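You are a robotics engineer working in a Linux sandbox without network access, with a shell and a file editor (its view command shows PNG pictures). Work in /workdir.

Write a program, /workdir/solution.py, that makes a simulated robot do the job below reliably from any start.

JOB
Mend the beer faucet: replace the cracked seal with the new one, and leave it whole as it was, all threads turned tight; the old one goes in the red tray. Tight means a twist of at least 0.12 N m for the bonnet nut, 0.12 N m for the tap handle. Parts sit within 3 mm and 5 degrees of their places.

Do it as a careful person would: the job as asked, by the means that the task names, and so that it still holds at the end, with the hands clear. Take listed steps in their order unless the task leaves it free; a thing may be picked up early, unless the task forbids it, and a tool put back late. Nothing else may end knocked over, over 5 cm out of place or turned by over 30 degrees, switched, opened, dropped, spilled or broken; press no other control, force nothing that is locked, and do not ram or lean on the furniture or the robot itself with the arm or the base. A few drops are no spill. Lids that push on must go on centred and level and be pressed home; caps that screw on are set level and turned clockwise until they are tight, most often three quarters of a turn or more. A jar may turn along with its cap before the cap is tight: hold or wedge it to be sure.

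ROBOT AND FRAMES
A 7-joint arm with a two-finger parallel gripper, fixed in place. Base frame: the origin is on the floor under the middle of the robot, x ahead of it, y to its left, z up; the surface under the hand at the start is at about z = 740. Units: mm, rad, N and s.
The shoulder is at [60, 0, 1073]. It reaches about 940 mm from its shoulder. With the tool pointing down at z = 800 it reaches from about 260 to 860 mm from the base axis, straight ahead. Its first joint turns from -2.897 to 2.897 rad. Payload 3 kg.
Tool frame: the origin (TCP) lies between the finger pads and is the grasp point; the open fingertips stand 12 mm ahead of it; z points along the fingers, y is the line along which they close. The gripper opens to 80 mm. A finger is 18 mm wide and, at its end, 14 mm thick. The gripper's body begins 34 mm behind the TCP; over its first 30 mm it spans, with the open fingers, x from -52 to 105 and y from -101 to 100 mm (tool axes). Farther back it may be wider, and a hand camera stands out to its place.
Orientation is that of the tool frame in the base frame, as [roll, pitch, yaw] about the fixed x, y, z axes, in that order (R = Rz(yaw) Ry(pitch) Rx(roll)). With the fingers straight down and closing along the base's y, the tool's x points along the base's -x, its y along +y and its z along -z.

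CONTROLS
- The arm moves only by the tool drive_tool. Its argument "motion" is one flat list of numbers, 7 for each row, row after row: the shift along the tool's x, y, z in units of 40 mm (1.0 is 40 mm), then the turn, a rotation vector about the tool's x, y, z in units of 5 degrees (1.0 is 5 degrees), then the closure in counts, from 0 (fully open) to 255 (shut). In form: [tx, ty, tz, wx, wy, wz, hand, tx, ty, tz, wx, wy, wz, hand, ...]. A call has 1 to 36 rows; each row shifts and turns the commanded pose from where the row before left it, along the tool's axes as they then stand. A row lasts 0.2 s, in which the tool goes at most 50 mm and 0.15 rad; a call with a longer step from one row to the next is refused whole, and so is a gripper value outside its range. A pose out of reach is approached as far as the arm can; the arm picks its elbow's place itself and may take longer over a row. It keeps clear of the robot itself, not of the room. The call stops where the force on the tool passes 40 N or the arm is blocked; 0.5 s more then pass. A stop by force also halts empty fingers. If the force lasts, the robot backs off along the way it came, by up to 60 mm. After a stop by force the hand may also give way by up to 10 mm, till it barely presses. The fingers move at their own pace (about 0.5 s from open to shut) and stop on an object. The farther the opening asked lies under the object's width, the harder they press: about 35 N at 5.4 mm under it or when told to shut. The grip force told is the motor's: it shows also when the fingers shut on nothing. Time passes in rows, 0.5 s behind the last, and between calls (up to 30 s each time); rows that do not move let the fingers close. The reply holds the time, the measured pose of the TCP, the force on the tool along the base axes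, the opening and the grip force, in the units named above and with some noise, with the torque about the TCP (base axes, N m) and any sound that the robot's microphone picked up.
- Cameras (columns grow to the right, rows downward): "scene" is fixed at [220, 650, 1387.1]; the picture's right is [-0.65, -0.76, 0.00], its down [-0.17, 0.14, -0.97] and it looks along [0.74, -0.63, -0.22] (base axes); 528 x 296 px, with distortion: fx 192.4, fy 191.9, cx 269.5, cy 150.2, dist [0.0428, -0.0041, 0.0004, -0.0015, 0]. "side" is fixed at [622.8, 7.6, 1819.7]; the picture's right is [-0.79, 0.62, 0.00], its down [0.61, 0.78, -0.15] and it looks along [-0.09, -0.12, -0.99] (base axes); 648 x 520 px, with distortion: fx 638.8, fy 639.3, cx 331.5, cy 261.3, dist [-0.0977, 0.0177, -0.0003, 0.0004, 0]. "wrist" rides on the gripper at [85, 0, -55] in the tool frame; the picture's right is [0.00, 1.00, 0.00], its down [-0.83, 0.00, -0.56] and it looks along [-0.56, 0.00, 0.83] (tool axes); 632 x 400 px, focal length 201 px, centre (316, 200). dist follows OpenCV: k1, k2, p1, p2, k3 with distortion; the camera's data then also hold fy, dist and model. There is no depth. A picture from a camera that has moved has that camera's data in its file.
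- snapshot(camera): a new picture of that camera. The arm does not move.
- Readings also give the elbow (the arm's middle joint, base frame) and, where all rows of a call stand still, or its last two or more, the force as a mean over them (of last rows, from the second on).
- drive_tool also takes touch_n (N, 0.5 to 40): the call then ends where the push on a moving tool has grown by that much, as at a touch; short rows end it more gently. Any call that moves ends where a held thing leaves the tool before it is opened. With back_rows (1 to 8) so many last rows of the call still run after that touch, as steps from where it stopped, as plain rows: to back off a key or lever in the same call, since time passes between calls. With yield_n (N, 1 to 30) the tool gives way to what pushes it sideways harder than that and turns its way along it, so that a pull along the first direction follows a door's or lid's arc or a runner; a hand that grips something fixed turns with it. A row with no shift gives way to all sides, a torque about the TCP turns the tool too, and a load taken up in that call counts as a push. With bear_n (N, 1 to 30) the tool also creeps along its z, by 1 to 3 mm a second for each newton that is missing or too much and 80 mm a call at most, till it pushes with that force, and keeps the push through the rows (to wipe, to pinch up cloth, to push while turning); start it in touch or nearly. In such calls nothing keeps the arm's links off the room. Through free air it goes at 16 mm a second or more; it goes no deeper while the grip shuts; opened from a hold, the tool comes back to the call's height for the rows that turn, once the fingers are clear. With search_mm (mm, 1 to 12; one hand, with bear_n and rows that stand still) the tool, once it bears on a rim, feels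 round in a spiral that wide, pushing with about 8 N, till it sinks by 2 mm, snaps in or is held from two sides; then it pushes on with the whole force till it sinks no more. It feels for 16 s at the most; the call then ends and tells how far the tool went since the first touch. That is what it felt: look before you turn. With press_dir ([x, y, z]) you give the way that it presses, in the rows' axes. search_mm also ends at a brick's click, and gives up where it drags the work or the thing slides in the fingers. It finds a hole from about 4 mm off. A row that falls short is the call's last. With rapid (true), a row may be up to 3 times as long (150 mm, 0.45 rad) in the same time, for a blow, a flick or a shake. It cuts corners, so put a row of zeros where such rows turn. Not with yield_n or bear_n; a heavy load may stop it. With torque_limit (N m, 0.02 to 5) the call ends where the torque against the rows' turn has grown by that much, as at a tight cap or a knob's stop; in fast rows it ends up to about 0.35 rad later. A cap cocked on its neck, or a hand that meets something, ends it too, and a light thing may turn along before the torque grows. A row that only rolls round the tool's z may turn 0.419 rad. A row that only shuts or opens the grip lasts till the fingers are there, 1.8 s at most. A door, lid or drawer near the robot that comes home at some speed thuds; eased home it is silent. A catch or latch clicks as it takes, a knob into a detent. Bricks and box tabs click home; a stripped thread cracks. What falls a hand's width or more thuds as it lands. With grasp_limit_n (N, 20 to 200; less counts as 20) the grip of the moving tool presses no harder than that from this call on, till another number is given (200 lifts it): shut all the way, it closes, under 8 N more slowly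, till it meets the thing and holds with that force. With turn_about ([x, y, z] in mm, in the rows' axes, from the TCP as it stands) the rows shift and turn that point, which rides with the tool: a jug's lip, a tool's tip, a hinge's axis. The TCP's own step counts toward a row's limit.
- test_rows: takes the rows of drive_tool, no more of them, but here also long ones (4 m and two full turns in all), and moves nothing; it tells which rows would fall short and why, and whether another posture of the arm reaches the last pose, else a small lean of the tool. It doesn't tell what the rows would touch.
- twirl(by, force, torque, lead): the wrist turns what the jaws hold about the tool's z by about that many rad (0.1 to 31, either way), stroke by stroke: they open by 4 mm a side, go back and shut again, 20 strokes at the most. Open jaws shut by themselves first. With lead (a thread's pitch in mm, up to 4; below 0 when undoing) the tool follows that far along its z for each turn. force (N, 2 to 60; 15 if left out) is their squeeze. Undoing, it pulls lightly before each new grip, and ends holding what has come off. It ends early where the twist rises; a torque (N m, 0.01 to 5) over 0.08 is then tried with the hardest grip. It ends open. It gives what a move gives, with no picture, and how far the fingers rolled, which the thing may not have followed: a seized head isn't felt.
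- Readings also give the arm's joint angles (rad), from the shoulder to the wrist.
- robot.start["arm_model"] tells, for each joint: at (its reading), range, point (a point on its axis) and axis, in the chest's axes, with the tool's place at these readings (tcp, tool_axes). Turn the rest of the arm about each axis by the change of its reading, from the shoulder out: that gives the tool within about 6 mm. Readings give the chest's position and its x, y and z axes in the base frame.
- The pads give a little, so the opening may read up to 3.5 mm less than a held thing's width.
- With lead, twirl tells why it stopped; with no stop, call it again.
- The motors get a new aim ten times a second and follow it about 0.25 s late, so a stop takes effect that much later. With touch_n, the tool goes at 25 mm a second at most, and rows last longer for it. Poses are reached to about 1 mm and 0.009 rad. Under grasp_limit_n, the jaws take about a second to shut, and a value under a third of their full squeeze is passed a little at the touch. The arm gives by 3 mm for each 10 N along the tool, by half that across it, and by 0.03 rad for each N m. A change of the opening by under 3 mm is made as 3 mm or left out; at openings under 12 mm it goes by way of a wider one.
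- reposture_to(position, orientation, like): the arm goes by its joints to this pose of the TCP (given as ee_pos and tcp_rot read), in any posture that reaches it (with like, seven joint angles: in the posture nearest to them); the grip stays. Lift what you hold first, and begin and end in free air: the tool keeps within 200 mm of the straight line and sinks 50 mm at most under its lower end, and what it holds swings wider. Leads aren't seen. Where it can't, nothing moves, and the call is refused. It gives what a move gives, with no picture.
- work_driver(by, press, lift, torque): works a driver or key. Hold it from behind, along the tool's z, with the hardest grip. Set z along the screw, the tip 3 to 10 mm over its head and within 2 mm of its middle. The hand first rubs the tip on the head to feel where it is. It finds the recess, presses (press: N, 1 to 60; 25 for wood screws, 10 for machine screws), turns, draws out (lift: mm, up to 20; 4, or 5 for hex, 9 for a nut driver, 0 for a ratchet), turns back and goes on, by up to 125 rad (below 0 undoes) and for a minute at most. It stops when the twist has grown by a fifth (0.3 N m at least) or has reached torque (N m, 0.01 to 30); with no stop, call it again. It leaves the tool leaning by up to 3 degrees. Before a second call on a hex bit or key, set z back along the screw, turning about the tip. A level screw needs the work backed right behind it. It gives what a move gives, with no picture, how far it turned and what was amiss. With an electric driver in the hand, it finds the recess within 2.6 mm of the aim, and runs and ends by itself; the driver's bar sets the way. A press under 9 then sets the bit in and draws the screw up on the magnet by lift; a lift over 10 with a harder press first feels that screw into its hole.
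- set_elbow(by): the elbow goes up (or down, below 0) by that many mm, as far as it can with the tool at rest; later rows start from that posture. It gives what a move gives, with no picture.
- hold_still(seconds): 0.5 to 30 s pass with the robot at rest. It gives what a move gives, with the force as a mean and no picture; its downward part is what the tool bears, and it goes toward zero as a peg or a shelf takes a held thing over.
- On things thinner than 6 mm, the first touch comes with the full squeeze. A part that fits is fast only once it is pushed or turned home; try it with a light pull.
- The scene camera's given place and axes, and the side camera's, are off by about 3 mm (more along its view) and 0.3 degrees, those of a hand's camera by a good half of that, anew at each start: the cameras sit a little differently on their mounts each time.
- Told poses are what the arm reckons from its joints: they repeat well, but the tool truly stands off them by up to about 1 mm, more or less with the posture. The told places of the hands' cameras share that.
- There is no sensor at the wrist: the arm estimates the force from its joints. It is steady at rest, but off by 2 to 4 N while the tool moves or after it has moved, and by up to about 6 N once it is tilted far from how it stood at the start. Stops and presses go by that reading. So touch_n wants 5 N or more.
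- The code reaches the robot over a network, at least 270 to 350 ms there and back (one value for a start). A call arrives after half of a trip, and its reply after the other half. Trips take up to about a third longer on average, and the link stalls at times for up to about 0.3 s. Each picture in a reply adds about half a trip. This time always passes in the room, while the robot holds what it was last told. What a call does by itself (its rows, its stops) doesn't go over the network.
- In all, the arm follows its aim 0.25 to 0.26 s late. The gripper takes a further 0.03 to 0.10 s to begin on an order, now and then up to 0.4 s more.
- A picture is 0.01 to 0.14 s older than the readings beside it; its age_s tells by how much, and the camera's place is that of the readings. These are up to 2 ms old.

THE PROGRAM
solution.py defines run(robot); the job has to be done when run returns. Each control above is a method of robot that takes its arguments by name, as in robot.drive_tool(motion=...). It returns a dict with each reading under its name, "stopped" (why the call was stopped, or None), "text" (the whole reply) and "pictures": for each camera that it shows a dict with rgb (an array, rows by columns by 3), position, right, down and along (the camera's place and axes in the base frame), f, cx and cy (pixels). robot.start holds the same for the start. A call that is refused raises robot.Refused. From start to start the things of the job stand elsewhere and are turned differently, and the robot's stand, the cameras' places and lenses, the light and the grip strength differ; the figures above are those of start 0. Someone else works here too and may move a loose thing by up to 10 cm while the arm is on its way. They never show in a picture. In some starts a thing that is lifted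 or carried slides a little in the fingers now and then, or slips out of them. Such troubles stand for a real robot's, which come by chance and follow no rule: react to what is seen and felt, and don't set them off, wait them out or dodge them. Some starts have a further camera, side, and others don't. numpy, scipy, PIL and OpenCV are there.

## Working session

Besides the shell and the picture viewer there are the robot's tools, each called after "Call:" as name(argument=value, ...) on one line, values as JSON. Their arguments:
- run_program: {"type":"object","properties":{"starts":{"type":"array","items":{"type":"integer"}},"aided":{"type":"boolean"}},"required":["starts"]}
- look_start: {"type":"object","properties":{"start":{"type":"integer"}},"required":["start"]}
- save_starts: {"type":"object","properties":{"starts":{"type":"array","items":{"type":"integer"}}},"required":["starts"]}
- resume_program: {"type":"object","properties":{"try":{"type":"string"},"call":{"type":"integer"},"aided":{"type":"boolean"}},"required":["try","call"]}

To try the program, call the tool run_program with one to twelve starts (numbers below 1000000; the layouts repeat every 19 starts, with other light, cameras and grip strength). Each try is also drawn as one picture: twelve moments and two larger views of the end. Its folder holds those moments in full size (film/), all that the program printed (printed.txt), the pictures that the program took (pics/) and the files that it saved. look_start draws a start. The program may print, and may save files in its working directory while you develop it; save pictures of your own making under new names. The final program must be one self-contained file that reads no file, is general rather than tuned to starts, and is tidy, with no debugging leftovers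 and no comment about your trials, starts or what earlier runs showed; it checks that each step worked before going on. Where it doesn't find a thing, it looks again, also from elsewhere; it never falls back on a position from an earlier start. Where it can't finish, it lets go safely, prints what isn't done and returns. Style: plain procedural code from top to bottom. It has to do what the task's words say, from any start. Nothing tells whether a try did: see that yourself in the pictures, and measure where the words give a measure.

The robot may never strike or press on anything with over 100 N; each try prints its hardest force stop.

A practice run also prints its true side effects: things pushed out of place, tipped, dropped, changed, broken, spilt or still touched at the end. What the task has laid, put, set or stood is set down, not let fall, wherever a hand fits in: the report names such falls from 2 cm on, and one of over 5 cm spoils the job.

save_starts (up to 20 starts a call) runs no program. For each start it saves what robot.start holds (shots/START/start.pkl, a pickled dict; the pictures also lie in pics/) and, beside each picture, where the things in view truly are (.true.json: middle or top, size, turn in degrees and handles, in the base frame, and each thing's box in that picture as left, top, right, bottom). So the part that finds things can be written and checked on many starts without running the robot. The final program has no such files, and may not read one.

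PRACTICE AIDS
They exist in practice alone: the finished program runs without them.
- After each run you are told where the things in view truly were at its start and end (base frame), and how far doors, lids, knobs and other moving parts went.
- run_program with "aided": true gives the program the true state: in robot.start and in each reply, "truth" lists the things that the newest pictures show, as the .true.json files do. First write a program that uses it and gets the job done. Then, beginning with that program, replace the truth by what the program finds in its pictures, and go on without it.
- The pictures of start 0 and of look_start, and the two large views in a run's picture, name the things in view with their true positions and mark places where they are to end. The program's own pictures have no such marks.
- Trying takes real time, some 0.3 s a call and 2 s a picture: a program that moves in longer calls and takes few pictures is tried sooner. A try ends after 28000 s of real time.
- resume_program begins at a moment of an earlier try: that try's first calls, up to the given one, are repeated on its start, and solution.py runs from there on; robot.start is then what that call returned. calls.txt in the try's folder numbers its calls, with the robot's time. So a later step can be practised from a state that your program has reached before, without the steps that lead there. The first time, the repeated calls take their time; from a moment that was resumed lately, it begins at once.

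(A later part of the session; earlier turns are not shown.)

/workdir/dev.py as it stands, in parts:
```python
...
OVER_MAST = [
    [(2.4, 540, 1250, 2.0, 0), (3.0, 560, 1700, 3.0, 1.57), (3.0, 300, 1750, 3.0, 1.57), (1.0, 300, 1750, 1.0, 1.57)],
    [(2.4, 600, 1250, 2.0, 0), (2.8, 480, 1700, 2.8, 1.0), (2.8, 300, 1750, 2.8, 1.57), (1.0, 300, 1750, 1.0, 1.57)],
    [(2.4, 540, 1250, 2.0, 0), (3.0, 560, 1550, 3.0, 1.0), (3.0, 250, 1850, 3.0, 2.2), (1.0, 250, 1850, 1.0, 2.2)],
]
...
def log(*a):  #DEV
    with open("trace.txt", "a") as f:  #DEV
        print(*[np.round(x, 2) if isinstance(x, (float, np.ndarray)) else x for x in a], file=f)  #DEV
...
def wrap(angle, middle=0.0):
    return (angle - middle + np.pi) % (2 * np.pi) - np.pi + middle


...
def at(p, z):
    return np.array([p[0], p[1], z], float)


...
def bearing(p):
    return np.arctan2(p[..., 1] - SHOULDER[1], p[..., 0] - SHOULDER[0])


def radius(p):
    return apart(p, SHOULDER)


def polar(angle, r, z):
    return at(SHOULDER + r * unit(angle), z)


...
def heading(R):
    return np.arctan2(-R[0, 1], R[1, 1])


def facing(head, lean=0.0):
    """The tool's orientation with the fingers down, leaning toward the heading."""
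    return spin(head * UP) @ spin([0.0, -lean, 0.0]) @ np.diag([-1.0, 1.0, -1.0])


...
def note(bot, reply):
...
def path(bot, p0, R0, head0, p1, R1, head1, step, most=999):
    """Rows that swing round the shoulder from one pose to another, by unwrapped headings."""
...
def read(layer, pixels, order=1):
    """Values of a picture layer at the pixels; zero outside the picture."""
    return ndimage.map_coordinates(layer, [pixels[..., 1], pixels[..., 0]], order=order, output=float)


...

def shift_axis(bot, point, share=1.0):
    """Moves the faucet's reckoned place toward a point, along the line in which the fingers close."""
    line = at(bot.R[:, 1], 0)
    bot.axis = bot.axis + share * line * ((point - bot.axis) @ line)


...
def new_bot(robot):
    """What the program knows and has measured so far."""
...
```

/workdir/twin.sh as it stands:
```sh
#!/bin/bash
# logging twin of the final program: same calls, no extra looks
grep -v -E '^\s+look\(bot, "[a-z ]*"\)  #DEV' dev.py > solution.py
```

```bash
cd /workdir && ls runs/062_start603; awk '$2>540 && $2<730' runs/062_start603/calls.txt | cut -c1-130 | awk '{printf "%s | ", $0} NR%4==0{print ""}' | head -50
```

```text
calls.txt
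film
film.png
pics
printed.txt
solution.py
321 541.1 s drive_tool | 322 544.0 s drive_tool | 323 547.0 s drive_tool | 324 549.1 s drive_tool | 
325 551.1 s drive_tool | 326 551.5 s snapshot | 327 554.1 s drive_tool | 328 562.7 s drive_tool | 
329 563.1 s snapshot | 330 565.4 s drive_tool | 331 566.4 s drive_tool | 332 568.1 s drive_tool | 
333 569.1 s drive_tool | 334 570.2 s drive_tool | 335 571.2 s drive_tool | 336 572.3 s drive_tool | 
337 573.3 s drive_tool | 338 574.6 s drive_tool | 339 576.0 s drive_tool | 340 578.8 s drive_tool | 
341 582.1 s drive_tool | 342 583.8 s drive_tool | 343 584.8 s drive_tool | 344 585.9 s drive_tool | 
345 594.2 s drive_tool | 346 595.2 s drive_tool | 347 598.1 s drive_tool | 348 599.1 s drive_tool | 
349 600.3 s drive_tool | 350 601.4 s drive_tool | 351 604.3 s drive_tool | 352 605.5 s drive_tool | 
353 607.9 s drive_tool | 354 609.0 s drive_tool | 355 610.3 s drive_tool | 356 611.3 s drive_tool | 
357 614.1 s drive_tool | 358 615.4 s drive_tool | 359 618.0 s drive_tool | 360 619.2 s drive_tool | 
361 620.5 s drive_tool | 362 621.5 s drive_tool | 363 623.4 s drive_tool | 364 624.7 s drive_tool | 
365 626.1 s drive_tool | 366 627.2 s drive_tool | 367 628.4 s drive_tool | 368 629.4 s drive_tool | 
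369 630.9 s drive_tool | 370 632.2 s drive_tool | 371 633.6 s drive_tool | 372 639.7 s drive_tool | 
373 640.2 s snapshot | 374 642.8 s drive_tool | 375 643.2 s snapshot | 376 645.0 s drive_tool | 
377 645.4 s snapshot | 378 647.1 s drive_tool | 379 648.1 s drive_tool | 380 649.2 s drive_tool | 
381 650.2 s drive_tool | 382 651.3 s drive_tool | 383 654.4 s drive_tool | 384 656.3 s drive_tool | 
385 657.4 s drive_tool | 386 658.6 s drive_tool | 387 659.6 s drive_tool | 388 660.9 s drive_tool | 
389 662.0 s drive_tool | 390 663.0 s drive_tool | 391 664.1 s drive_tool | 392 665.1 s drive_tool | 
393 666.8 s drive_tool | 394 669.5 s drive_tool | 395 670.8 s drive_tool | 396 671.8 s drive_tool | 
397 673.1 s drive_tool | 398 675.5 s drive_tool | 399 676.8 s drive_tool | 400 677.9 s drive_tool | 
401 679.2 s drive_tool | 402 681.6 s drive_tool | 403 682.9 s drive_tool | 404 683.9 s drive_tool | 
405 685.2 s drive_tool | 406 687.7 s drive_tool | 407 688.7 s drive_tool | 408 690.0 s drive_tool | 
409 692.6 s drive_tool | 410 693.9 s drive_tool | 411 696.5 s drive_tool | 412 702.7 s drive_tool | 
413 703.0 s snapshot | 414 706.0 s drive_tool | 415 712.9 s drive_tool | 416 717.7 s drive_tool | 
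417 718.9 s drive_tool | 418 720.4 s drive_tool | 419 724.1 s drive_tool | 420 725.1 s drive_tool | 
421 726.8 s drive_tool | 422 727.2 s snapshot | 423 729.9 s drive_tool | 
```

```bash
cd /workdir && cat > solution.py <<'E'
import numpy as np
def run(robot):
    r = robot.start
    print({k: r[k] for k in ("t", "ee_pos", "tcp_rot", "ft_force", "torque", "grip_width", "stopped")})
    r = robot.snapshot(camera="wrist")
    for t in r["truth"]:
        if t["name"] in ("bonnet nut", "new seal", "beer faucet"): print(t["name"], t["centre"], t.get("tilt"), t.get("turn"))
E
awk '$2>500 && $2<640' runs/062_start604/calls.txt | cut -c1-130 | awk '{printf "%s %s %s| ", $1,$2,substr($4,1,1)} NR%10==0{print ""}'
```

```text
304 501.9 d| 305 502.2 s| 306 504.1 d| 307 504.4 s| 308 505.6 d| 309 506.6 d| 310 509.4 d| 311 512.2 d| 312 514.1 d| 313 516.3 d| 
314 516.7 s| 315 518.9 d| 316 527.4 d| 317 527.7 s| 318 529.8 d| 319 530.8 d| 320 531.8 d| 321 532.9 d| 322 533.9 d| 323 534.9 d| 
324 536.4 d| 325 537.4 d| 326 538.4 d| 327 539.4 d| 328 540.5 d| 329 541.5 d| 330 542.7 d| 331 544.1 d| 332 546.9 d| 333 549.7 d| 
334 551.4 d| 335 552.4 d| 336 560.5 d| 337 561.7 d| 338 564.5 d| 339 565.5 d| 340 566.7 d| 341 567.7 d| 342 570.9 d| 343 572.1 d| 
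344 574.5 d| 345 575.5 d| 346 576.7 d| 347 577.7 d| 348 581.3 d| 349 582.5 d| 350 585.0 d| 351 586.0 d| 352 587.2 d| 353 588.2 d| 
354 589.9 d| 355 591.1 d| 356 592.7 d| 357 593.7 d| 358 595.0 d| 359 596.0 d| 360 597.5 d| 361 598.7 d| 362 600.1 d| 363 606.1 d| 
364 606.5 s| 365 609.1 d| 366 609.4 s| 367 611.2 d| 368 611.6 s| 369 613.3 d| 370 614.4 d| 371 617.2 d| 372 619.1 d| 373 620.1 d| 
374 621.3 d| 375 622.3 d| 376 623.5 d| 377 624.5 d| 378 626.2 d| 379 628.8 d| 380 630.0 d| 381 631.0 d| 382 632.2 d| 383 634.6 d| 
384 635.7 d| 385 636.7 d| 386 637.7 d| 387 638.7 d| 388 639.9 d| 
```

Call:
resume_program(try="062_start603", call=345, aided=true)

```text
start 603: the program ran to its end; ended at 595 s after 1 calls; force stops 0; side effects: faucet bonnet is still touched; picture: runs/063_start603/film.png
truly, at the start (base frame, mm): new seal middle [190.0, 659.0, 744.0], turned 115.0 degrees; bonnet nut middle [315.0, 682.0, 857.0], turned -45.0 degrees; tap handle middle [315.0, 682.0, 923.0], turned -45.0 degrees; faucet scrap top [445.0, 495.0, 744.0], turned -45.0 degrees
truly, at the end (base frame, mm): new seal middle [315.0, 683.0, 859.0], turned 3.0 degrees; bonnet nut middle [315.0, 683.0, 866.0], turned -156.0 degrees; tap handle middle [319.0, 545.0, 781.0], turned 180.0 degrees; cracked seal middle [449.0, 500.0, 748.0], turned -91.0 degrees; faucet scrap top [445.0, 495.0, 744.0], turned -45.0 degrees; beer faucet middle [332.0, 665.0, 819.0], turned -45.0 degrees; faucet leaflet middle [455.0, 836.0, 873.0], turned -47.0 degrees; bar mat middle [152.0, 803.0, 743.0], turned -45.0 degrees; red tray middle [445.0, 495.0, 752.0], turned -45.0 degrees; table football ball middle [585.0, 513.0, 761.0], turned -137.0 degrees; odds dish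 middle [585.0, 513.0, 749.0], turned -47.0 degrees
{'t': 594.2, 'ee_pos': [314.7, 682.1, 875.4], 'tcp_rot': [3.138, 0.002, -2.321], 'ft_force': [1.1, 1.2, 2.6], 'torque': [-0.05, 0.01, 0.09], 'grip_width': 26.9, 'stopped': "stopped in row 36: the force on the tool changed by as much as was asked; the commanded pose now lies on the row's line, as far along as the tool got"}
new seal [315.0, 683.0, 859.0] 0 None
bonnet nut [315.0, 683.0, 866.0] 0 None
beer faucet [332.0, 665.0, 819.0] 0 None
```

Call:
resume_program(try="062_start603", call=369, aided=true)

```text
start 603: the program ran to its end; ended at 632 s after 1 calls; force stops 0; side effects: faucet bonnet is still touched; picture: runs/064_start603/film.png
truly, at the start (base frame, mm): new seal middle [190.0, 659.0, 744.0], turned 115.0 degrees; bonnet nut middle [315.0, 682.0, 857.0], turned -45.0 degrees; tap handle middle [315.0, 682.0, 923.0], turned -45.0 degrees; faucet scrap top [445.0, 495.0, 744.0], turned -45.0 degrees
truly, at the end (base frame, mm): bonnet nut middle [315.0, 683.0, 864.0], turned 95.0 degrees; tap handle middle [319.0, 545.0, 781.0], turned 180.0 degrees; cracked seal middle [449.0, 500.0, 748.0], turned -91.0 degrees; faucet scrap top [445.0, 495.0, 744.0], turned -45.0 degrees; beer faucet middle [333.0, 665.0, 819.0], turned -45.0 degrees; faucet leaflet middle [455.0, 836.0, 873.0], turned -47.0 degrees; bar mat middle [152.0, 803.0, 743.0], turned -45.0 degrees; red tray middle [445.0, 495.0, 752.0], turned -45.0 degrees; table football ball middle [585.0, 513.0, 761.0], turned -137.0 degrees; odds dish middle [585.0, 513.0, 749.0], turned -47.0 degrees
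{'t': 630.9, 'ee_pos': [315.3, 683.0, 874.0], 'tcp_rot': [-3.138, 0.002, 0.892], 'ft_force': [0.2, 0.7, 2.7], 'torque': [0.16, -0.03, 0.04], 'grip_width': 27.4, 'stopped': 'stopped in row 3: the torque grew by the amount asked; the commanded pose is now the measured one'}
bonnet nut [315.0, 683.0, 864.0] 0 None
beer faucet [333.0, 665.0, 819.0] 0 None
```

```bash
cd /workdir && cp cand_v8.py solution.py; grep -l "all the way home" runs/*/printed.txt; grep -l "is mended" runs/*/printed.txt | wc -l; awk '/LOOK 3[0-9] over stem/{f=1} f' runs/057_start520/trace.txt | head -42 | cut -c1-150
```

```text
runs/062_start603/printed.txt
runs/062_start604/printed.txt
99
```

```bash
cd /workdir && awk '/slide bonnet nut/{f=1} f' runs/057_start520/trace.txt | head -30 | cut -c1-130; cat > ev22.py <<'E'
# nut screwing: per stroke drift of the grip place, torque at stroke ends, early stops
import glob,re,numpy as np
for r in sorted(glob.glob('runs/04[37]*')+glob.glob('runs/05[67]*')):
    T=open(r+'/trace.txt').read()
    if 'tight bonnet' not in T: continue
    S=T[T.index('## slide bonnet'):T.index('## tight bonnet')].split('\n')
    out=[]
    for i,l in enumerate(S):
        if l.startswith('  stroke'):
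            tz=lambda x:float(re.search(r'Tz(\S+)',x)[1])
            out.append((l.split()[1],l.split()[2][0],tz(S[i-1])-tz(S[i-2])))
    print(r[5:],' '.join(f"{'!' if o[1]=='T' else ''}{o[2]*100:.0f}" for o in out),out[-1][0])
E
python3 ev22.py
```

```text
## slide bonnet nut -0.05 True
    t582.4 p[244.5, 682.4, 875.2] r[-3.14, -0.002, -2.361] F[0.4, 1.3, -0.2] Tz0.2 w41.0 q7 0.644 
    t585.3 p[244.6, 682.0, 875.4] r[3.141, -0.002, 1.491] F[0.1, 1.2, 0.0] Tz-0.13 w41.0 q7 -2.923 
    t586.4 p[244.6, 681.8, 875.4] r[-3.141, -0.002, 1.482] F[0.2, 1.1, 0.1] Tz-0.14 w41.0 q7 -2.916 
    t587.6 p[243.9, 682.0, 875.4] r[-3.14, -0.002, 1.482] F[-1.7, 1.6, 0.3] Tz-0.15 w27.0 q7 -2.916 
    t588.6 p[243.9, 682.0, 875.4] r[-3.14, 0.0, 1.482] F[-1.8, -0.5, 2.2] Tz-0.14 w27.0 q7 -2.916 
    t591.5 p[243.3, 682.9, 874.9] r[-3.14, 0.002, -0.487] F[-1.9, 1.1, -0.5] Tz-0.07 w27.0 q7 -1.082 stopped in row 7: the torque 
  stroke 8.21 True
    t592.7 p[243.4, 682.9, 875.0] r[-3.14, 0.002, -0.494] F[0.8, 0.9, -0.4] Tz-0.05 w41.0 q7 -1.079 
    t594.9 p[243.3, 682.9, 874.7] r[3.14, -0.007, 1.634] F[0.4, 2.0, -1.7] Tz0.05 w41.0 q7 -3.06 
    t595.9 p[244.5, 682.3, 875.6] r[-3.135, 0.004, 1.625] F[0.4, 1.7, -1.3] Tz-0.05 w41.0 q7 -3.061 
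    t597.5 p[244.0, 682.4, 875.5] r[-3.135, 0.004, 1.625] F[-0.4, 1.7, -1.3] Tz-0.06 w27.0 q7 -3.061 
    t598.6 p[244.0, 682.4, 875.5] r[-3.137, 0.004, 1.625] F[-0.1, 1.1, 0.9] Tz-0.04 w27.0 q7 -3.061 
    t601.6 p[243.9, 683.3, 874.8] r[3.136, 0.0, -1.742] F[-0.9, 5.1, -1.3] Tz-0.01 w27.0 q7 0.059 
  stroke 7.46 False
    t603.3 p[243.9, 683.3, 874.8] r[3.135, 0.0, -1.745] F[0.0, 0.6, -1.3] Tz0.01 w41.0 q7 0.061 
    t605.7 p[245.0, 682.7, 874.3] r[-3.142, 0.007, 1.532] F[0.6, 1.9, -0.5] Tz0.04 w41.0 q7 -2.974 
    t606.8 p[243.4, 682.5, 875.0] r[-3.14, -0.003, 1.524] F[0.6, 2.4, -0.5] Tz0.05 w41.0 q7 -2.962 
    t608.0 p[243.9, 682.5, 875.1] r[-3.14, -0.003, 1.524] F[2.2, 2.6, 0.3] Tz0.06 w26.7 q7 -2.962 
    t609.1 p[243.9, 682.5, 875.1] r[-3.14, -0.003, 1.524] F[3.5, 2.5, 2.1] Tz0.07 w26.7 q7 -2.962 
    t611.6 p[243.9, 683.3, 873.8] r[-3.14, 0.005, -1.743] F[3.5, 4.7, -0.3] Tz-0.07 w26.7 q7 0.063 
  stroke 6.74 False
    t613.2 p[243.9, 683.3, 873.8] r[-3.142, 0.005, -1.747] F[0.7, 1.2, -0.1] Tz-0.04 w40.5 q7 0.066 
    t615.7 p[243.6, 681.7, 873.9] r[-3.137, -0.005, 1.541] F[1.5, 0.6, 0.2] Tz0.07 w40.5 q7 -2.981 
    t616.8 p[244.1, 682.9, 873.2] r[3.138, 0.003, 1.533] F[1.1, 1.8, 0.0] Tz-0.02 w40.5 q7 -2.971 
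    t618.1 p[243.8, 682.9, 873.4] r[3.138, 0.003, 1.533] F[1.1, 1.8, 0.2] Tz0.0 w27.0 q7 -2.971 
    t619.1 p[243.8, 682.9, 873.4] r[3.138, 0.002, 1.533] F[1.0, 1.1, 2.5] Tz-0.02 w27.0 q7 -2.971 
    t621.6 p[243.9, 682.7, 872.6] r[3.14, -0.002, -1.742] F[-0.8, 0.9, -1.4] Tz-0.07 w27.0 q7 0.058 
  stroke 6.02 False
    t622.8 p[243.9, 682.7, 872.5] r[3.14, -0.002, -1.74] F[0.2, 0.4, -1.4] Tz-0.05 w40.8 q7 0.056 
043_start238 -4 -10 10 -25 -9 13 7 -3 -13 -9 15 !12 !-1 -0.01
043_start300 -5 -4 20 8 19 -6 2 -2 17 -6 16 !2 !7 0.07
043_start301 -23 -4 -2 11 3 2 -8 -1 1 2 5 !-15 !-8 0.1
043_start302 7 -5 -9 -2 12 0 1 -14 9 2 -4 !-9 !6 0.01
043_start303 -4 -14 15 -8 5 -12 6 -4 23 -10 8 16 !9 !-3 -0.18
043_start304 2 0 10 -6 5 -1 -2 6 10 -8 6 !13 !-1 0.07
043_start305 -1 -4 7 2 2 -11 -4 -9 13 -7 -16 !28 !12 0.28
043_start306 7 -3 -18 -14 8 3 18 1 0 5 0 -3 !-6 !7 -0.15
043_start307 -3 8 1 -3 -1 3 10 -2 4 6 0 !1 !-1 0.04
043_start308 -2 4 -5 10 5 9 0 -3 -6 20 2 !-10 !8 0.01
043_start309 0 19 3 -6 0 13 -10 -2 8 12 -4 !2 !0 0.02
043_start310 -1 -1 -11 9 -9 10 4 -3 -15 9 -14 !-16 !-3 !-8 -0.19
047_start400 3 -2 -1 12 1 -4 2 -8 2 9 -5 !-11 !-13 0.19
047_start401 0 -1 -4 -6 -7 7 -12 -4 10 2 16 !-1 !6 0.11
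047_start402 -1 -2 -2 -1 8 4 21 -7 -20 16 -4 !6 !-9 0.15
047_start403 17 -7 12 5 6 7 1 -6 -10 16 -1 !6 !21 0.09
047_start404 12 2 1 -3 -2 -4 8 5 5 -7 2 !10 !-16 !-9 !-3 -0.48
047_start405 0 4 -10 0 4 -6 1 11 9 -2 1 !-5 !5 0.03
047_start406 3 -9 -15 19 8 -7 5 -7 -15 7 -3 !-9 !4 -0.03
047_start407 2 8 8 6 0 -4 12 13 -6 -6 -4 !11 !-1 -0.1
047_start408 3 4 2 -4 5 18 -14 -6 -6 -3 7 !1 !6 0.19
047_start409 -3 -3 -2 -1 -19 5 9 -10 -4 -14 -1 !17 !1 0.65
047_start411 -3 -1 0 -14 -15 1 -11 9 -12 -7 16 !-17 !9 -0.06
056_start500 5 13 -9 -2 -6 6 12 3 -19 -8 -5 !6 !-8 !3 0.11
056_start501 -4 -11 8 -2 1 -3 -9 -2 3 5 9 !-16 !9 0.23
056_start502 -1 19 !14 -7 -9 !13 4 8 -6 4 5 3 !9 !0 0.73
056_start503 5 -1 16 -8 4 15 11 14 6 -9 -5 !12 !-7 0.07
056_start504 -3 9 1 -2 1 -7 3 -3 12 -11 5 !-24 !12 0.06
056_start505 -5 21 3 1 -6 20 -7 17 13 5 -22 !7 !21 0.43
056_start506 3 18 15 -2 2 -13 11 0 -21 -3 2 !-5 !-4 !-22 !13 -0.76
056_start507 3 2 9 0 12 -2 -9 -7 1 7 14 !2 !16 0.15
056_start508 4 -5 5 3 12 -4 5 -2 20 1 3 !0 !3 -0.01
056_start509 -3 -14 4 5 -12 -3 -20 1 -25 -15 5 !-19 !-21 0.21
056_start510 5 -16 -29 4 3 4 -8 -1 !20 2 -3 !-6 !5 0.11
056_start511 4 -14 !26 -3 5 !22 -18 23 -6 3 -5 13 !15 !16 0.3
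057_start512 -4 2 -16 -19 -50 16 -9 !27 -13 -9 7 7 !7 !-8 0.19
057_start513 6 -1 -5 6 -5 -8 2 -13 -2 9 10 !-3 !5 -0.03
057_start514 -11 -3 15 0 1 9 -1 -1 -8 -5 21 !-6 !-14 0.21
057_start515 10 -8 -6 18 2 23 7 -19 14 -1 -21 !8 !-5 0.13
057_start516 -4 16 16 -22 -16 1 -2 5 18 8 15 !2 !-8 0.12
057_start517 -4 -13 0 -7 0 -1 4 -15 -14 -5 -9 !-14 !1 -0.07
057_start518 -2 -4 -17 -13 -9 -13 0 -19 5 -1 16 18 !30 !-3 -0.42
057_start519 -5 -8 4 1 13 4 -9 0 10 -9 -4 !13 !-5 0.22
057_start520 !7 3 -14 -5 -14 8 13 -4 !30 -8 6 !22 !-4 !-5 0.08
057_start521 10 -10 3 -3 1 -12 13 -11 -1 -9 21 !17 !-4 0.58
057_start522 2 5 5 -15 -8 !14 -3 21 8 !25 -3 0 !22 !24 0.24
057_start523 -3 0 4 -4 7 -3 -4 3 6 -7 0 !5 !6 0.15
```

```bash
cd /workdir && diff <(sed -n '/^def sight_handle/,/^def take_off/p' dev_v6.py) <(sed -n '/^def sight_handle/,/^def take_off/p' dev.py); cat > ev23.py <<'E'
# where the hand stands at each regrip while screwing the nut, relative to the first
import glob,re,numpy as np
for r in sorted(glob.glob('runs/047*')[:5]+glob.glob('runs/056_start50[26]')+glob.glob('runs/056_start511')+glob.glob('runs/057_start5[12][02]')):
    T=open(r+'/trace.txt').read()
    if 'tight bonnet' not in T: continue
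    S=T[T.index('## slide bonnet'):T.index('## tight bonnet')].split('\n')
    P=lambda l:np.array(eval(re.search(r' p(\[.*?\])',l)[1])); F=lambda l:np.array(eval(re.search(r' F(\[.*?\])',l)[1]))
    idx=[i for i,l in enumerate(S) if l.startswith('  stroke')]
    p0=P(S[idx[0]-3])
    print(r[5:],'grip',' '.join('%.1f,%.1f'%tuple((P(S[i-3])-p0)[:2]) for i in idx))
    print('     endF',' '.join('%.0f'%np.linalg.norm(F(S[i-1])[:2]) for i in idx), ' Fz',' '.join('%.0f'%F(S[i-1])[2] for i in idx))
E
python3 ev23.py
```

```text
7,8c7
<         # A handle that sits high seems shifted along the view, so only the sideways part counts.
<         bot.axis = bot.axis + bot.R[:, 1] * [1, 1, 0] * ((found - bot.axis) * [1, 1, 0] @ bot.R[:, 1])
---
>         shift_axis(bot, found)      # only sideways, since a handle that sits high seems shifted along the view
56a56
>         shift_axis(bot, bot.p, 0.5)     # the closing fingers draw the hand to where the part is
047_start402 grip 0.0,0.0 0.0,-0.2 0.3,-0.3 0.2,-0.5 0.2,-1.0 0.2,-0.5 0.4,-0.2 0.2,-0.3 0.4,0.2 0.2,-0.1 0.3,-0.7 0.2,-0.4 0.3,0.0
     endF 5 4 4 4 3 4 1 3 5 4 4 2 1  Fz 1 2 2 -1 -0 -1 0 -1 1 2 -1 0 -1
047_start404 grip 0.0,0.0 -0.3,-0.1 0.1,0.1 -0.6,-0.4 0.1,0.4 0.0,0.1 -0.2,0.1 0.2,0.3 -0.3,-0.3 -0.3,-0.1 -0.5,-0.4 0.0,0.0 -0.5,-0.3 0.3,0.4 -0.2,-0.1
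     endF 2 3 0 4 5 4 5 1 6 6 7 2 2 2 1  Fz 1 2 -0 0 4 3 2 2 -1 -1 1 1 0 0 -0
047_start407 grip 0.0,0.0 -0.4,0.1 -1.1,0.4 -1.3,0.8 -1.6,0.8 -2.6,1.2 -1.3,1.4 -1.9,1.7 -1.8,1.7 -1.9,1.7 -1.8,2.0 -1.7,2.3 -1.5,2.4
     endF 3 4 4 4 2 7 4 3 5 3 4 1 2  Fz 2 4 4 1 0 0 2 3 6 4 2 1 -0
047_start411 grip 0.0,0.0 -0.5,-0.2 -0.7,-0.5 0.1,0.1 -0.2,-0.1 -0.6,-0.4 -0.2,-0.1 0.2,0.4 -0.2,0.0 -0.3,-0.2 0.3,0.2 0.3,0.4 0.0,-0.1
     endF 2 5 3 3 1 3 2 5 2 5 4 1 2  Fz 3 0 1 -0 1 -0 0 1 -0 0 -0 1 2
056_start502 grip 0.0,0.0 -0.3,-0.4 -0.1,-0.4 -0.5,-0.8 -0.6,-0.6 -0.8,-1.1 -0.5,-0.5 0.0,-0.2 -0.4,-0.4 0.0,0.0 -0.1,0.1 -0.3,-0.2 -0.7,-1.0 -0.2,-0.5
     endF 4 0 2 3 5 3 3 2 5 4 3 1 2 3  Fz 3 -0 1 -1 -1 -0 -1 0 1 -1 -0 2 1 0
056_start506 grip 0.0,0.0 -0.3,-0.1 0.0,0.1 -0.5,-0.4 -0.6,-0.4 -0.3,-0.3 -0.7,-0.5 -0.5,-0.3 -0.8,-0.4 -0.6,-0.2 -0.1,0.1 -0.5,0.0 0.0,-0.3 -0.2,-0.8 0.1,-0.9
     endF 3 1 2 0 2 0 0 1 3 1 1 3 2 2 3  Fz -0 -0 2 -1 -1 -1 1 -0 -0 1 0 0 -2 0 -0
056_start511 grip 0.0,0.0 -0.1,-0.3 -0.2,-0.8 0.0,-0.6 0.0,-0.5 -0.2,-0.9 -0.1,-0.1 -0.2,-0.6 -0.2,-0.4 -0.2,-1.0 -0.2,-0.7 -0.2,0.1 -0.2,-1.0 -0.1,-0.5
     endF 4 5 1 2 1 1 3 4 2 5 1 5 0 2  Fz 3 4 1 0 -0 -1 -0 1 2 -1 -1 1 -2 -0
057_start512 grip 0.0,0.0 -0.5,-0.6 -0.4,-0.6 -0.5,-0.8 -0.7,-0.5 -0.3,-0.3 -0.7,-0.9 -0.5,-0.7 -0.5,-0.4 -0.5,-0.5 -0.6,-0.8 -0.3,-0.4 -0.2,-0.1 -0.5,-0.8
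     endF 1 7 6 5 5 3 5 2 5 4 5 4 2 4  Fz 5 2 2 4 2 2 2 4 2 3 1 1 2 3
057_start520 grip 0.0,0.0 0.1,0.4 0.0,0.5 -0.1,0.9 0.0,0.9 0.0,0.3 -0.1,-0.2 0.1,0.0 0.0,0.2 0.2,0.4 0.2,0.9 0.0,0.5 0.1,0.7 0.2,0.7
     endF 2 5 6 1 6 5 6 4 1 7 2 0 0 2  Fz -0 -1 -0 -1 -0 -1 -0 -1 -0 0 -0 0 1 -0
057_start522 grip 0.0,0.0 -0.2,-0.2 -0.2,-0.8 -0.1,-0.4 -0.1,-1.4 -0.3,-0.7 -0.1,-0.5 -0.3,-0.4 -0.1,-0.8 -0.2,-1.0 0.1,-0.6 -0.2,-0.8 -0.2,-0.7 0.1,-1.0
     endF 1 2 6 4 7 0 0 5 3 2 3 2 1 2  Fz 2 2 2 2 1 2 1 0 2 2 3 2 1 2
```

```bash
cd /workdir && python3 - <<'E'
s=open('dev.py').read()
a=s.index("def shift_axis"); b=s.index("def sight_handle")
s=s[:a]+'''def shift_axis(bot, point, slack=0.0):
    """Brings the faucet's reckoned place within the slack of a point, along the line in which the fingers close."""
    line = at(bot.R[:, 1], 0)
    offset = (point - bot.axis) @ line
    bot.axis = bot.axis + line * (offset - np.clip(offset, -slack, slack))
    if slack: log("  drawn", offset)  #DEV


'''+s[b:]
s=s.replace("shift_axis(bot, bot.p, 0.5)     #","shift_axis(bot, bot.p, 1.0)     #")
open('dev.py','w').write(s)
E
rm -f trace.txt log.jsonl; ./twin.sh
```

```text
(no output)
```

Call:
run_program(starts=[524,525,526,527,528,529,530,531,532,533,534,535], aided=true)

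```text
start 524: the program ran to its end; ended at 872 s after 507 calls; force stops 0; side effects: none; picture: runs/065_start524/film.png
truly, at the start (base frame, mm): new seal middle [409.0, 296.0, 744.0], turned -54.0 degrees; bonnet nut middle [505.0, 310.0, 857.0], turned -90.0 degrees; tap handle middle [505.0, 310.0, 923.0], turned -90.0 degrees; faucet scrap top [465.0, 85.0, 744.0], turned -90.0 degrees; beer faucet middle [505.0, 285.0, 819.0], turned -90.0 degrees; red tray middle [465.0, 85.0, 752.0], turned -90.0 degrees; faucet leaflet middle [702.0, 329.0, 873.0], turned -90.0 degrees; table football ball middle [544.0, -24.0, 761.0], turned 175.0 degrees
truly, at the end (base frame, mm): new seal middle [506.0, 311.0, 859.0], turned -61.0 degrees; bonnet nut middle [506.0, 311.0, 858.0], turned -173.0 degrees; tap handle middle [506.0, 311.0, 924.0], turned 170.0 degrees; cracked seal middle [470.0, 88.0, 748.0], turned -42.0 degrees; faucet scrap top [465.0, 85.0, 744.0], turned -90.0 degrees; beer faucet middle [506.0, 286.0, 819.0], turned -90.0 degrees; faucet leaflet middle [702.0, 329.0, 873.0], turned -90.0 degrees; bar mat middle [475.0, 510.0, 743.0], turned -90.0 degrees; red tray middle [465.0, 85.0, 752.0], turned -90.0 degrees; table football ball middle [544.0, -24.0, 761.0], turned 175.0 degrees
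The faucet is mended.

start 525: the program ran to its end; ended at 869 s after 507 calls; force stops 0; side effects: none; picture: runs/065_start525/film.png
truly, at the start (base frame, mm): new seal middle [375.0, 218.0, 744.0], turned -152.0 degrees; bonnet nut middle [505.0, 310.0, 857.0], turned -90.0 degrees; tap handle middle [505.0, 310.0, 923.0], turned -90.0 degrees; faucet scrap top [465.0, 85.0, 744.0], turned -90.0 degrees; red tray middle [465.0, 85.0, 752.0], turned -90.0 degrees; table football ball middle [587.0, -18.0, 761.0], turned 178.0 degrees; beer faucet middle [505.0, 285.0, 819.0], turned -90.0 degrees
truly, at the end (base frame, mm): new seal middle [507.0, 311.0, 859.0], turned 173.0 degrees; bonnet nut middle [507.0, 311.0, 857.0], turned 74.0 degrees; tap handle middle [507.0, 311.0, 924.0], turned 165.0 degrees; cracked seal middle [465.0, 86.0, 748.0], turned -95.0 degrees; faucet scrap top [465.0, 85.0, 744.0], turned -90.0 degrees; beer faucet middle [507.0, 286.0, 819.0], turned -91.0 degrees; faucet leaflet middle [719.0, 311.0, 873.0], turned -89.0 degrees; bar mat middle [475.0, 510.0, 743.0], turned -90.0 degrees; red tray middle [465.0, 85.0, 752.0], turned -90.0 degrees; table football ball middle [587.0, -18.0, 761.0], turned 178.0 degrees
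The faucet is mended.

start 526: the program ran to its end; ended at 830 s after 499 calls; force stops 0; side effects: none; picture: runs/065_start526/film.png
truly, at the start (base frame, mm): new seal middle [472.0, 338.0, 744.0], turned 0.0 degrees; bonnet nut middle [605.0, 260.0, 857.0], turned -90.0 degrees; tap handle middle [605.0, 260.0, 923.0], turned -90.0 degrees; faucet scrap top [565.0, 35.0, 744.0], turned -90.0 degrees
truly, at the end (base frame, mm): new seal middle [607.0, 260.0, 859.0], turned -44.0 degrees; bonnet nut middle [606.0, 260.0, 858.0], turned 133.0 degrees; tap handle middle [606.0, 260.0, 924.0], turned 149.0 degrees; cracked seal middle [569.0, 42.0, 748.0], turned -52.0 degrees; faucet scrap top [565.0, 35.0, 744.0], turned -90.0 degrees; beer faucet middle [606.0, 235.0, 819.0], turned -90.0 degrees; faucet leaflet middle [800.0, 340.0, 873.0], turned -90.0 degrees; bar mat middle [575.0, 460.0, 743.0], turned -90.0 degrees; red tray middle [565.0, 35.0, 752.0], turned -90.0 degrees; table football ball middle [675.0, -37.0, 761.0], turned 168.0 degrees; odds dish middle [675.0, -37.0, 749.0], turned -102.0 degrees
The faucet is mended.

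start 527: the program ran to its end; ended at 13 s after 25 calls; force stops 0; side effects: none; picture: runs/065_start527/film.png
truly, at the start (base frame, mm): new seal middle [190.0, 659.0, 744.0], turned 115.0 degrees; bonnet nut middle [315.0, 682.0, 857.0], turned -45.0 degrees; tap handle middle [315.0, 682.0, 923.0], turned -45.0 degrees; faucet scrap top [445.0, 495.0, 744.0], turned -45.0 degrees
truly, at the end (base frame, mm): new seal middle [190.0, 659.0, 744.0], turned 115.0 degrees; bonnet nut middle [315.0, 682.0, 857.0], turned -45.0 degrees; tap handle middle [315.0, 682.0, 923.0], turned -45.0 degrees; faucet scrap top [445.0, 495.0, 744.0], turned -45.0 degrees
Trying to find the faucet: there is no way from the start to the bench.
Trying to find the faucet: there is no way from the start to the bench.
Trying to find the faucet: there is no way from the start to the bench.
Trying to find the faucet: there is no way from the start to the bench.
Trying to find the faucet: there is no way from the start to the bench.
Not done: find the faucet; take off the tap handle; take off the bonnet nut; take off the cracked seal; lay the cracked seal in the red tray; fit the new seal; screw the bonnet nut tight; screw the tap handle tight

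start 528: the program ran to its end; ended at 849 s after 498 calls; force stops 1, the hardest at 40 N; side effects: none; picture: runs/065_start528/film.png
truly, at the start (base frame, mm): new seal middle [368.0, 252.0, 744.0], turned 159.0 degrees; bonnet nut middle [555.0, 360.0, 857.0], turned -90.0 degrees; tap handle middle [555.0, 360.0, 923.0], turned -90.0 degrees; faucet scrap top [515.0, 135.0, 744.0], turned -90.0 degrees; red tray middle [515.0, 135.0, 752.0], turned -90.0 degrees
truly, at the end (base frame, mm): new seal middle [556.0, 362.0, 859.0], turned -179.0 degrees; bonnet nut middle [556.0, 362.0, 858.0], turned 78.0 degrees; tap handle middle [556.0, 362.0, 924.0], turned -180.0 degrees; cracked seal middle [519.0, 137.0, 748.0], turned -50.0 degrees; faucet scrap top [515.0, 135.0, 744.0], turned -90.0 degrees; beer faucet middle [556.0, 337.0, 819.0], turned -89.0 degrees; faucet leaflet middle [755.0, 388.0, 873.0], turned -88.0 degrees; bar mat middle [525.0, 560.0, 743.0], turned -90.0 degrees; red tray middle [515.0, 135.0, 752.0], turned -90.0 degrees; table football ball middle [629.0, 26.0, 761.0], turned 177.0 degrees
STOP 450.4 stopped in row 16: the force on the tool passed its limit at 40 N (the readings are from after the stop); the commanded pose is now the measured one
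STOP 557.7 stopped in row 10: it sank and bears again, or is held from two sides; the commanded pose is now the measured one
The faucet is mended.

start 529: the program ran to its end; ended at 861 s after 495 calls; force stops 0; side effects: none; picture: runs/065_start529/film.png
truly, at the start (base frame, mm): new seal middle [523.0, 660.0, 750.0], turned 102.0 degrees; bonnet nut middle [605.0, 410.0, 857.0], turned -90.0 degrees; tap handle middle [605.0, 410.0, 923.0], turned -90.0 degrees; faucet scrap top [565.0, 185.0, 744.0], turned -90.0 degrees
truly, at the end (base frame, mm): new seal middle [608.0, 411.0, 859.0], turned 84.0 degrees; bonnet nut middle [607.0, 411.0, 858.0], turned 8.0 degrees; tap handle middle [607.0, 411.0, 924.0], turned 122.0 degrees; cracked seal middle [572.0, 188.0, 748.0], turned -66.0 degrees; faucet scrap top [565.0, 185.0, 744.0], turned -90.0 degrees; beer faucet middle [607.0, 386.0, 819.0], turned -91.0 degrees; faucet leaflet middle [794.0, 451.0, 873.0], turned -90.0 degrees; red tray middle [565.0, 185.0, 752.0], turned -90.0 degrees; table football ball middle [723.0, 159.0, 761.0], turned -162.0 degrees; bar mat middle [504.0, 645.0, 743.0], turned -84.0 degrees; odds dish middle [723.0, 159.0, 749.0], turned -72.0 degrees
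STOP 476.2 stopped in row 10: it sank and bears again, or is held from two sides; the commanded pose is now the measured one
The faucet is mended.

start 530: the program ran to its end; ended at 949 s after 555 calls; force stops 0; side effects: none; picture: runs/065_start530/film.png
truly, at the start (base frame, mm): new seal middle [38.0, 649.0, 750.0], turned 151.0 degrees; bonnet nut middle [279.0, 647.0, 857.0], turned -45.0 degrees; tap handle middle [279.0, 647.0, 923.0], turned -45.0 degrees; faucet scrap top [410.0, 460.0, 744.0], turned -45.0 degrees
truly, at the end (base frame, mm): new seal middle [281.0, 649.0, 859.0], turned 104.0 degrees; bonnet nut middle [280.0, 649.0, 858.0], turned -174.0 degrees; tap handle middle [280.0, 649.0, 924.0], turned -169.0 degrees; cracked seal middle [410.0, 463.0, 748.0], turned -3.0 degrees; faucet scrap top [410.0, 460.0, 744.0], turned -45.0 degrees; beer faucet middle [298.0, 631.0, 819.0], turned -46.0 degrees; faucet leaflet middle [404.0, 802.0, 873.0], turned -44.0 degrees; red tray middle [410.0, 460.0, 752.0], turned -45.0 degrees; bar mat middle [45.0, 747.0, 743.0], turned -42.0 degrees; table football ball middle [564.0, 539.0, 761.0], turned -154.0 degrees; odds dish middle [564.0, 539.0, 749.0], turned -64.0 degrees
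STOP 484.6 stopped in row 9: the held thing left the tool; the commanded pose is now the measured one
Trying to fit the new seal: the new seal slipped out of the fingers.
The faucet is mended.

start 531: the program ran to its end; ended at 826 s after 497 calls; force stops 0; side effects: none; picture: runs/065_start531/film.png
truly, at the start (base frame, mm): new seal middle [408.0, 621.0, 750.0], turned -99.0 degrees; bonnet nut middle [505.0, 360.0, 857.0], turned -90.0 degrees; tap handle middle [505.0, 360.0, 923.0], turned -90.0 degrees; faucet scrap top [465.0, 135.0, 744.0], turned -90.0 degrees
truly, at the end (base frame, mm): new seal middle [508.0, 361.0, 859.0], turned -161.0 degrees; bonnet nut middle [507.0, 361.0, 858.0], turned 143.0 degrees; tap handle middle [507.0, 361.0, 924.0], turned 155.0 degrees; cracked seal middle [469.0, 136.0, 748.0], turned -49.0 degrees; faucet scrap top [465.0, 135.0, 744.0], turned -90.0 degrees; beer faucet middle [507.0, 336.0, 819.0], turned -91.0 degrees; faucet leaflet middle [692.0, 373.0, 873.0], turned -90.0 degrees; bar mat middle [463.0, 578.0, 743.0], turned -80.0 degrees; red tray middle [465.0, 135.0, 752.0], turned -90.0 degrees; table football ball middle [570.0, 70.0, 761.0], turned 176.0 degrees; odds dish middle [570.0, 70.0, 749.0], turned -94.0 degrees
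The faucet is mended.

start 532: the program ran to its end; ended at 913 s after 521 calls; force stops 0; side effects: none; picture: runs/065_start532/film.png
truly, at the start (base frame, mm): new seal middle [702.0, 25.0, 750.0], turned 121.0 degrees; bonnet nut middle [647.0, -138.0, 857.0], turned -135.0 degrees; tap handle middle [647.0, -138.0, 923.0], turned -135.0 degrees; faucet scrap top [460.0, -269.0, 744.0], turned -135.0 degrees; red tray middle [460.0, -269.0, 752.0], turned -135.0 degrees
truly, at the end (base frame, mm): new seal middle [649.0, -139.0, 859.0], turned 63.0 degrees; bonnet nut middle [649.0, -139.0, 858.0], turned 43.0 degrees; tap handle middle [649.0, -139.0, 924.0], turned 114.0 degrees; cracked seal middle [463.0, -271.0, 748.0], turned -96.0 degrees; faucet scrap top [460.0, -269.0, 744.0], turned -135.0 degrees; beer faucet middle [631.0, -157.0, 819.0], turned -136.0 degrees; faucet leaflet middle [810.0, -251.0, 873.0], turned -134.0 degrees; red tray middle [460.0, -269.0, 752.0], turned -135.0 degrees; table football ball middle [536.0, -371.0, 761.0], turned 125.0 degrees; bar mat middle [774.0, 69.0, 743.0], turned -140.0 degrees; odds dish middle [536.0, -371.0, 749.0], turned -145.0 degrees
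no match at hover bonnet nut
The faucet is mended.

start 533: the program ran to its end; ended at 875 s after 500 calls; force stops 0; side effects: none; picture: runs/065_start533/film.png
truly, at the start (base frame, mm): new seal middle [129.0, 460.0, 744.0], turned 71.0 degrees; bonnet nut middle [209.0, 576.0, 857.0], turned -45.0 degrees; tap handle middle [209.0, 576.0, 923.0], turned -45.0 degrees; faucet scrap top [339.0, 389.0, 744.0], turned -45.0 degrees
truly, at the end (base frame, mm): new seal middle [208.0, 577.0, 859.0], turned 34.0 degrees; bonnet nut middle [209.0, 577.0, 858.0], turned -179.0 degrees; tap handle middle [209.0, 577.0, 924.0], turned -180.0 degrees; cracked seal middle [342.0, 395.0, 748.0], turned 6.0 degrees; faucet scrap top [339.0, 389.0, 744.0], turned -45.0 degrees; beer faucet middle [226.0, 560.0, 819.0], turned -45.0 degrees; faucet leaflet middle [363.0, 731.0, 873.0], turned -45.0 degrees; bar mat middle [46.0, 697.0, 743.0], turned -45.0 degrees; table football ball middle [417.0, 453.0, 761.0], turned -134.0 degrees; red tray middle [339.0, 389.0, 752.0], turned -45.0 degrees; odds dish middle [417.0, 453.0, 749.0], turned -44.0 degrees
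STOP 492.9 stopped in row 10: it sank and bears again, or is held from two sides; the commanded pose is now the measured one
The faucet is mended.

start 534: the program ran to its end; ended at 830 s after 493 calls; force stops 0; side effects: none; picture: runs/065_start534/film.png
truly, at the start (base frame, mm): new seal middle [164.0, 462.0, 744.0], turned -121.0 degrees; bonnet nut middle [244.0, 612.0, 857.0], turned -45.0 degrees; tap handle middle [244.0, 612.0, 923.0], turned -45.0 degrees; faucet scrap top [375.0, 424.0, 744.0], turned -45.0 degrees
truly, at the end (base frame, mm): new seal middle [244.0, 613.0, 859.0], turned -154.0 degrees; bonnet nut middle [244.0, 613.0, 858.0], turned 177.0 degrees; tap handle middle [244.0, 613.0, 924.0], turned -179.0 degrees; cracked seal middle [377.0, 430.0, 748.0], turned -2.0 degrees; faucet scrap top [375.0, 424.0, 744.0], turned -45.0 degrees; beer faucet middle [261.0, 595.0, 819.0], turned -45.0 degrees; faucet leaflet middle [364.0, 762.0, 873.0], turned -43.0 degrees; bar mat middle [81.0, 732.0, 743.0], turned -45.0 degrees; red tray middle [375.0, 424.0, 752.0], turned -45.0 degrees; table football ball middle [477.0, 373.0, 761.0], turned -142.0 degrees
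The faucet is mended.

start 535: the program ran to its end; ended at 927 s after 540 calls; force stops 0; side effects: none; picture: runs/065_start535/film.png
truly, at the start (base frame, mm): new seal middle [48.0, 604.0, 744.0], turned -143.0 degrees; bonnet nut middle [173.0, 612.0, 857.0], turned -45.0 degrees; tap handle middle [173.0, 612.0, 923.0], turned -45.0 degrees; faucet scrap top [304.0, 424.0, 744.0], turned -45.0 degrees
truly, at the end (base frame, mm): new seal middle [174.0, 613.0, 859.0], turned 105.0 degrees; bonnet nut middle [174.0, 613.0, 858.0], turned 166.0 degrees; tap handle middle [174.0, 613.0, 924.0], turned -158.0 degrees; cracked seal middle [305.0, 429.0, 748.0], turned 1.0 degrees; faucet scrap top [304.0, 424.0, 744.0], turned -45.0 degrees; beer faucet middle [191.0, 595.0, 819.0], turned -45.0 degrees; faucet leaflet middle [301.0, 790.0, 873.0], turned -45.0 degrees; bar mat middle [11.0, 732.0, 743.0], turned -45.0 degrees; red tray middle [304.0, 424.0, 752.0], turned -45.0 degrees; table football ball middle [467.0, 447.0, 761.0], turned -133.0 degrees
STOP 557.7 stopped in row 10: the held thing left the tool; the commanded pose is now the measured one
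Trying to screw the bonnet nut tight: the bonnet nut slipped out of the fingers.
The faucet is mended.
```

Call:
look_start(start=527)

```text
t: 0.0
ee_pos: [-54.2, 410.0, 1225.9]
tcp_rot: [-3.141, 0.0, 3.141]
ft_force: [0.0, 0.0, 0.0]
torque: [0.0, 0.0, 0.0]
grip_width: 80.1
gripper_force: 0.1
joint angles: [1.311, -0.468, 0.417, 2.101, 0.185, 1.475, 1.67]
elbow: [7.8, -64.0, 1389.0]
chest position: [-0.1, 0.1, 1073.0]
chest axes: [[1.0, 0.0002, 0.0], [-0.0002, 1.0, 0.0], [0.0, 0.0, 1.0]]
pictures: runs/066_start527/pics/000_scene.png, runs/066_start527/pics/000_wrist.png, runs/066_start527/pics/000_side.png
```

```bash
cd /workdir && head -3 runs/065_start527/trace.txt | cut -c1-200; cat > solution_probe.py <<'E'
def run(robot):
    bot = new_bot(robot); note(bot, robot.start)
    print(robot.start["joint angles"], robot.start["elbow"], bearing(bot.p), radius(bot.p), bot.p)
    side = float(np.clip(bearing(bot.p), -1.2, 1.2))
    for detour in [[]] + OVER_MAST:
        p, R, head = bot.p, bot.R, wrap(heading(bot.R), bearing(bot.p) - bot.roll)
        legs = []
        for angle, r, z, goal, lean in detour + [(side, 500, 1190, side, -0.2)]:
            legs.append((p, R, head, polar(angle, r, z), facing(goal, lean), goal))
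            p, R, head = legs[-1][3:]
        rows = [one for leg in legs for one in path(bot, *leg, 35.0, 36 // len(legs))]
        print(len(rows), bot.robot.test_rows(motion=[float(x) for one in rows for x in one])["text"][:600] if 0 else str(bot.robot.test_rows(motion=[float(x) for one in rows for x in one]))[:700])
E
cat dev.py solution_probe.py > solution.py; for f in runs/0[4-6]*_start*/trace.txt; do grep -q "^route [123]" $f && echo $f $(head -1 $f | cut -c1-70) $(grep ^route $f); done; python3 ev22.py | tail -11
```

```text
    t0.0 p[-54.2, 410.0, 1225.9] r[-3.141, 0.0, 3.141] F[0.0, 0.0, 0.0] Tz0.0 w80.1 q7 1.67 
## TROUBLE there is no way from the start to the bench
    t2.4 p[-54.1, 410.0, 1225.9] r[-3.141, 0.0, 3.141] F[-0.4, 0.6, -0.1] Tz0.01 w80.1 q7 1.67 
runs/042_start112/trace.txt t0.0 p[-150.5, 382.2, 1250.0] r[3.14, -0.002, -3.14] F[0.0, 0.0, 0 route 1
runs/047_start409/trace.txt t0.0 p[-196.5, 360.7, 1144.0] r[-3.142, -0.002, 3.142] F[0.0, 0.0, route 1
057_start513 6 -1 -5 6 -5 -8 2 -13 -2 9 10 !-3 !5 -0.03
057_start514 -11 -3 15 0 1 9 -1 -1 -8 -5 21 !-6 !-14 0.21
057_start515 10 -8 -6 18 2 23 7 -19 14 -1 -21 !8 !-5 0.13
057_start516 -4 16 16 -22 -16 1 -2 5 18 8 15 !2 !-8 0.12
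057_start517 -4 -13 0 -7 0 -1 4 -15 -14 -5 -9 !-14 !1 -0.07
057_start518 -2 -4 -17 -13 -9 -13 0 -19 5 -1 16 18 !30 !-3 -0.42
057_start519 -5 -8 4 1 13 4 -9 0 10 -9 -4 !13 !-5 0.22
057_start520 !7 3 -14 -5 -14 8 13 -4 !30 -8 6 !22 !-4 !-5 0.08
057_start521 10 -10 3 -3 1 -12 13 -11 -1 -9 21 !17 !-4 0.58
057_start522 2 5 5 -15 -8 !14 -3 21 8 !25 -3 0 !22 !24 0.24
057_start523 -3 0 4 -4 7 -3 -4 3 6 -7 0 !5 !6 0.15
```

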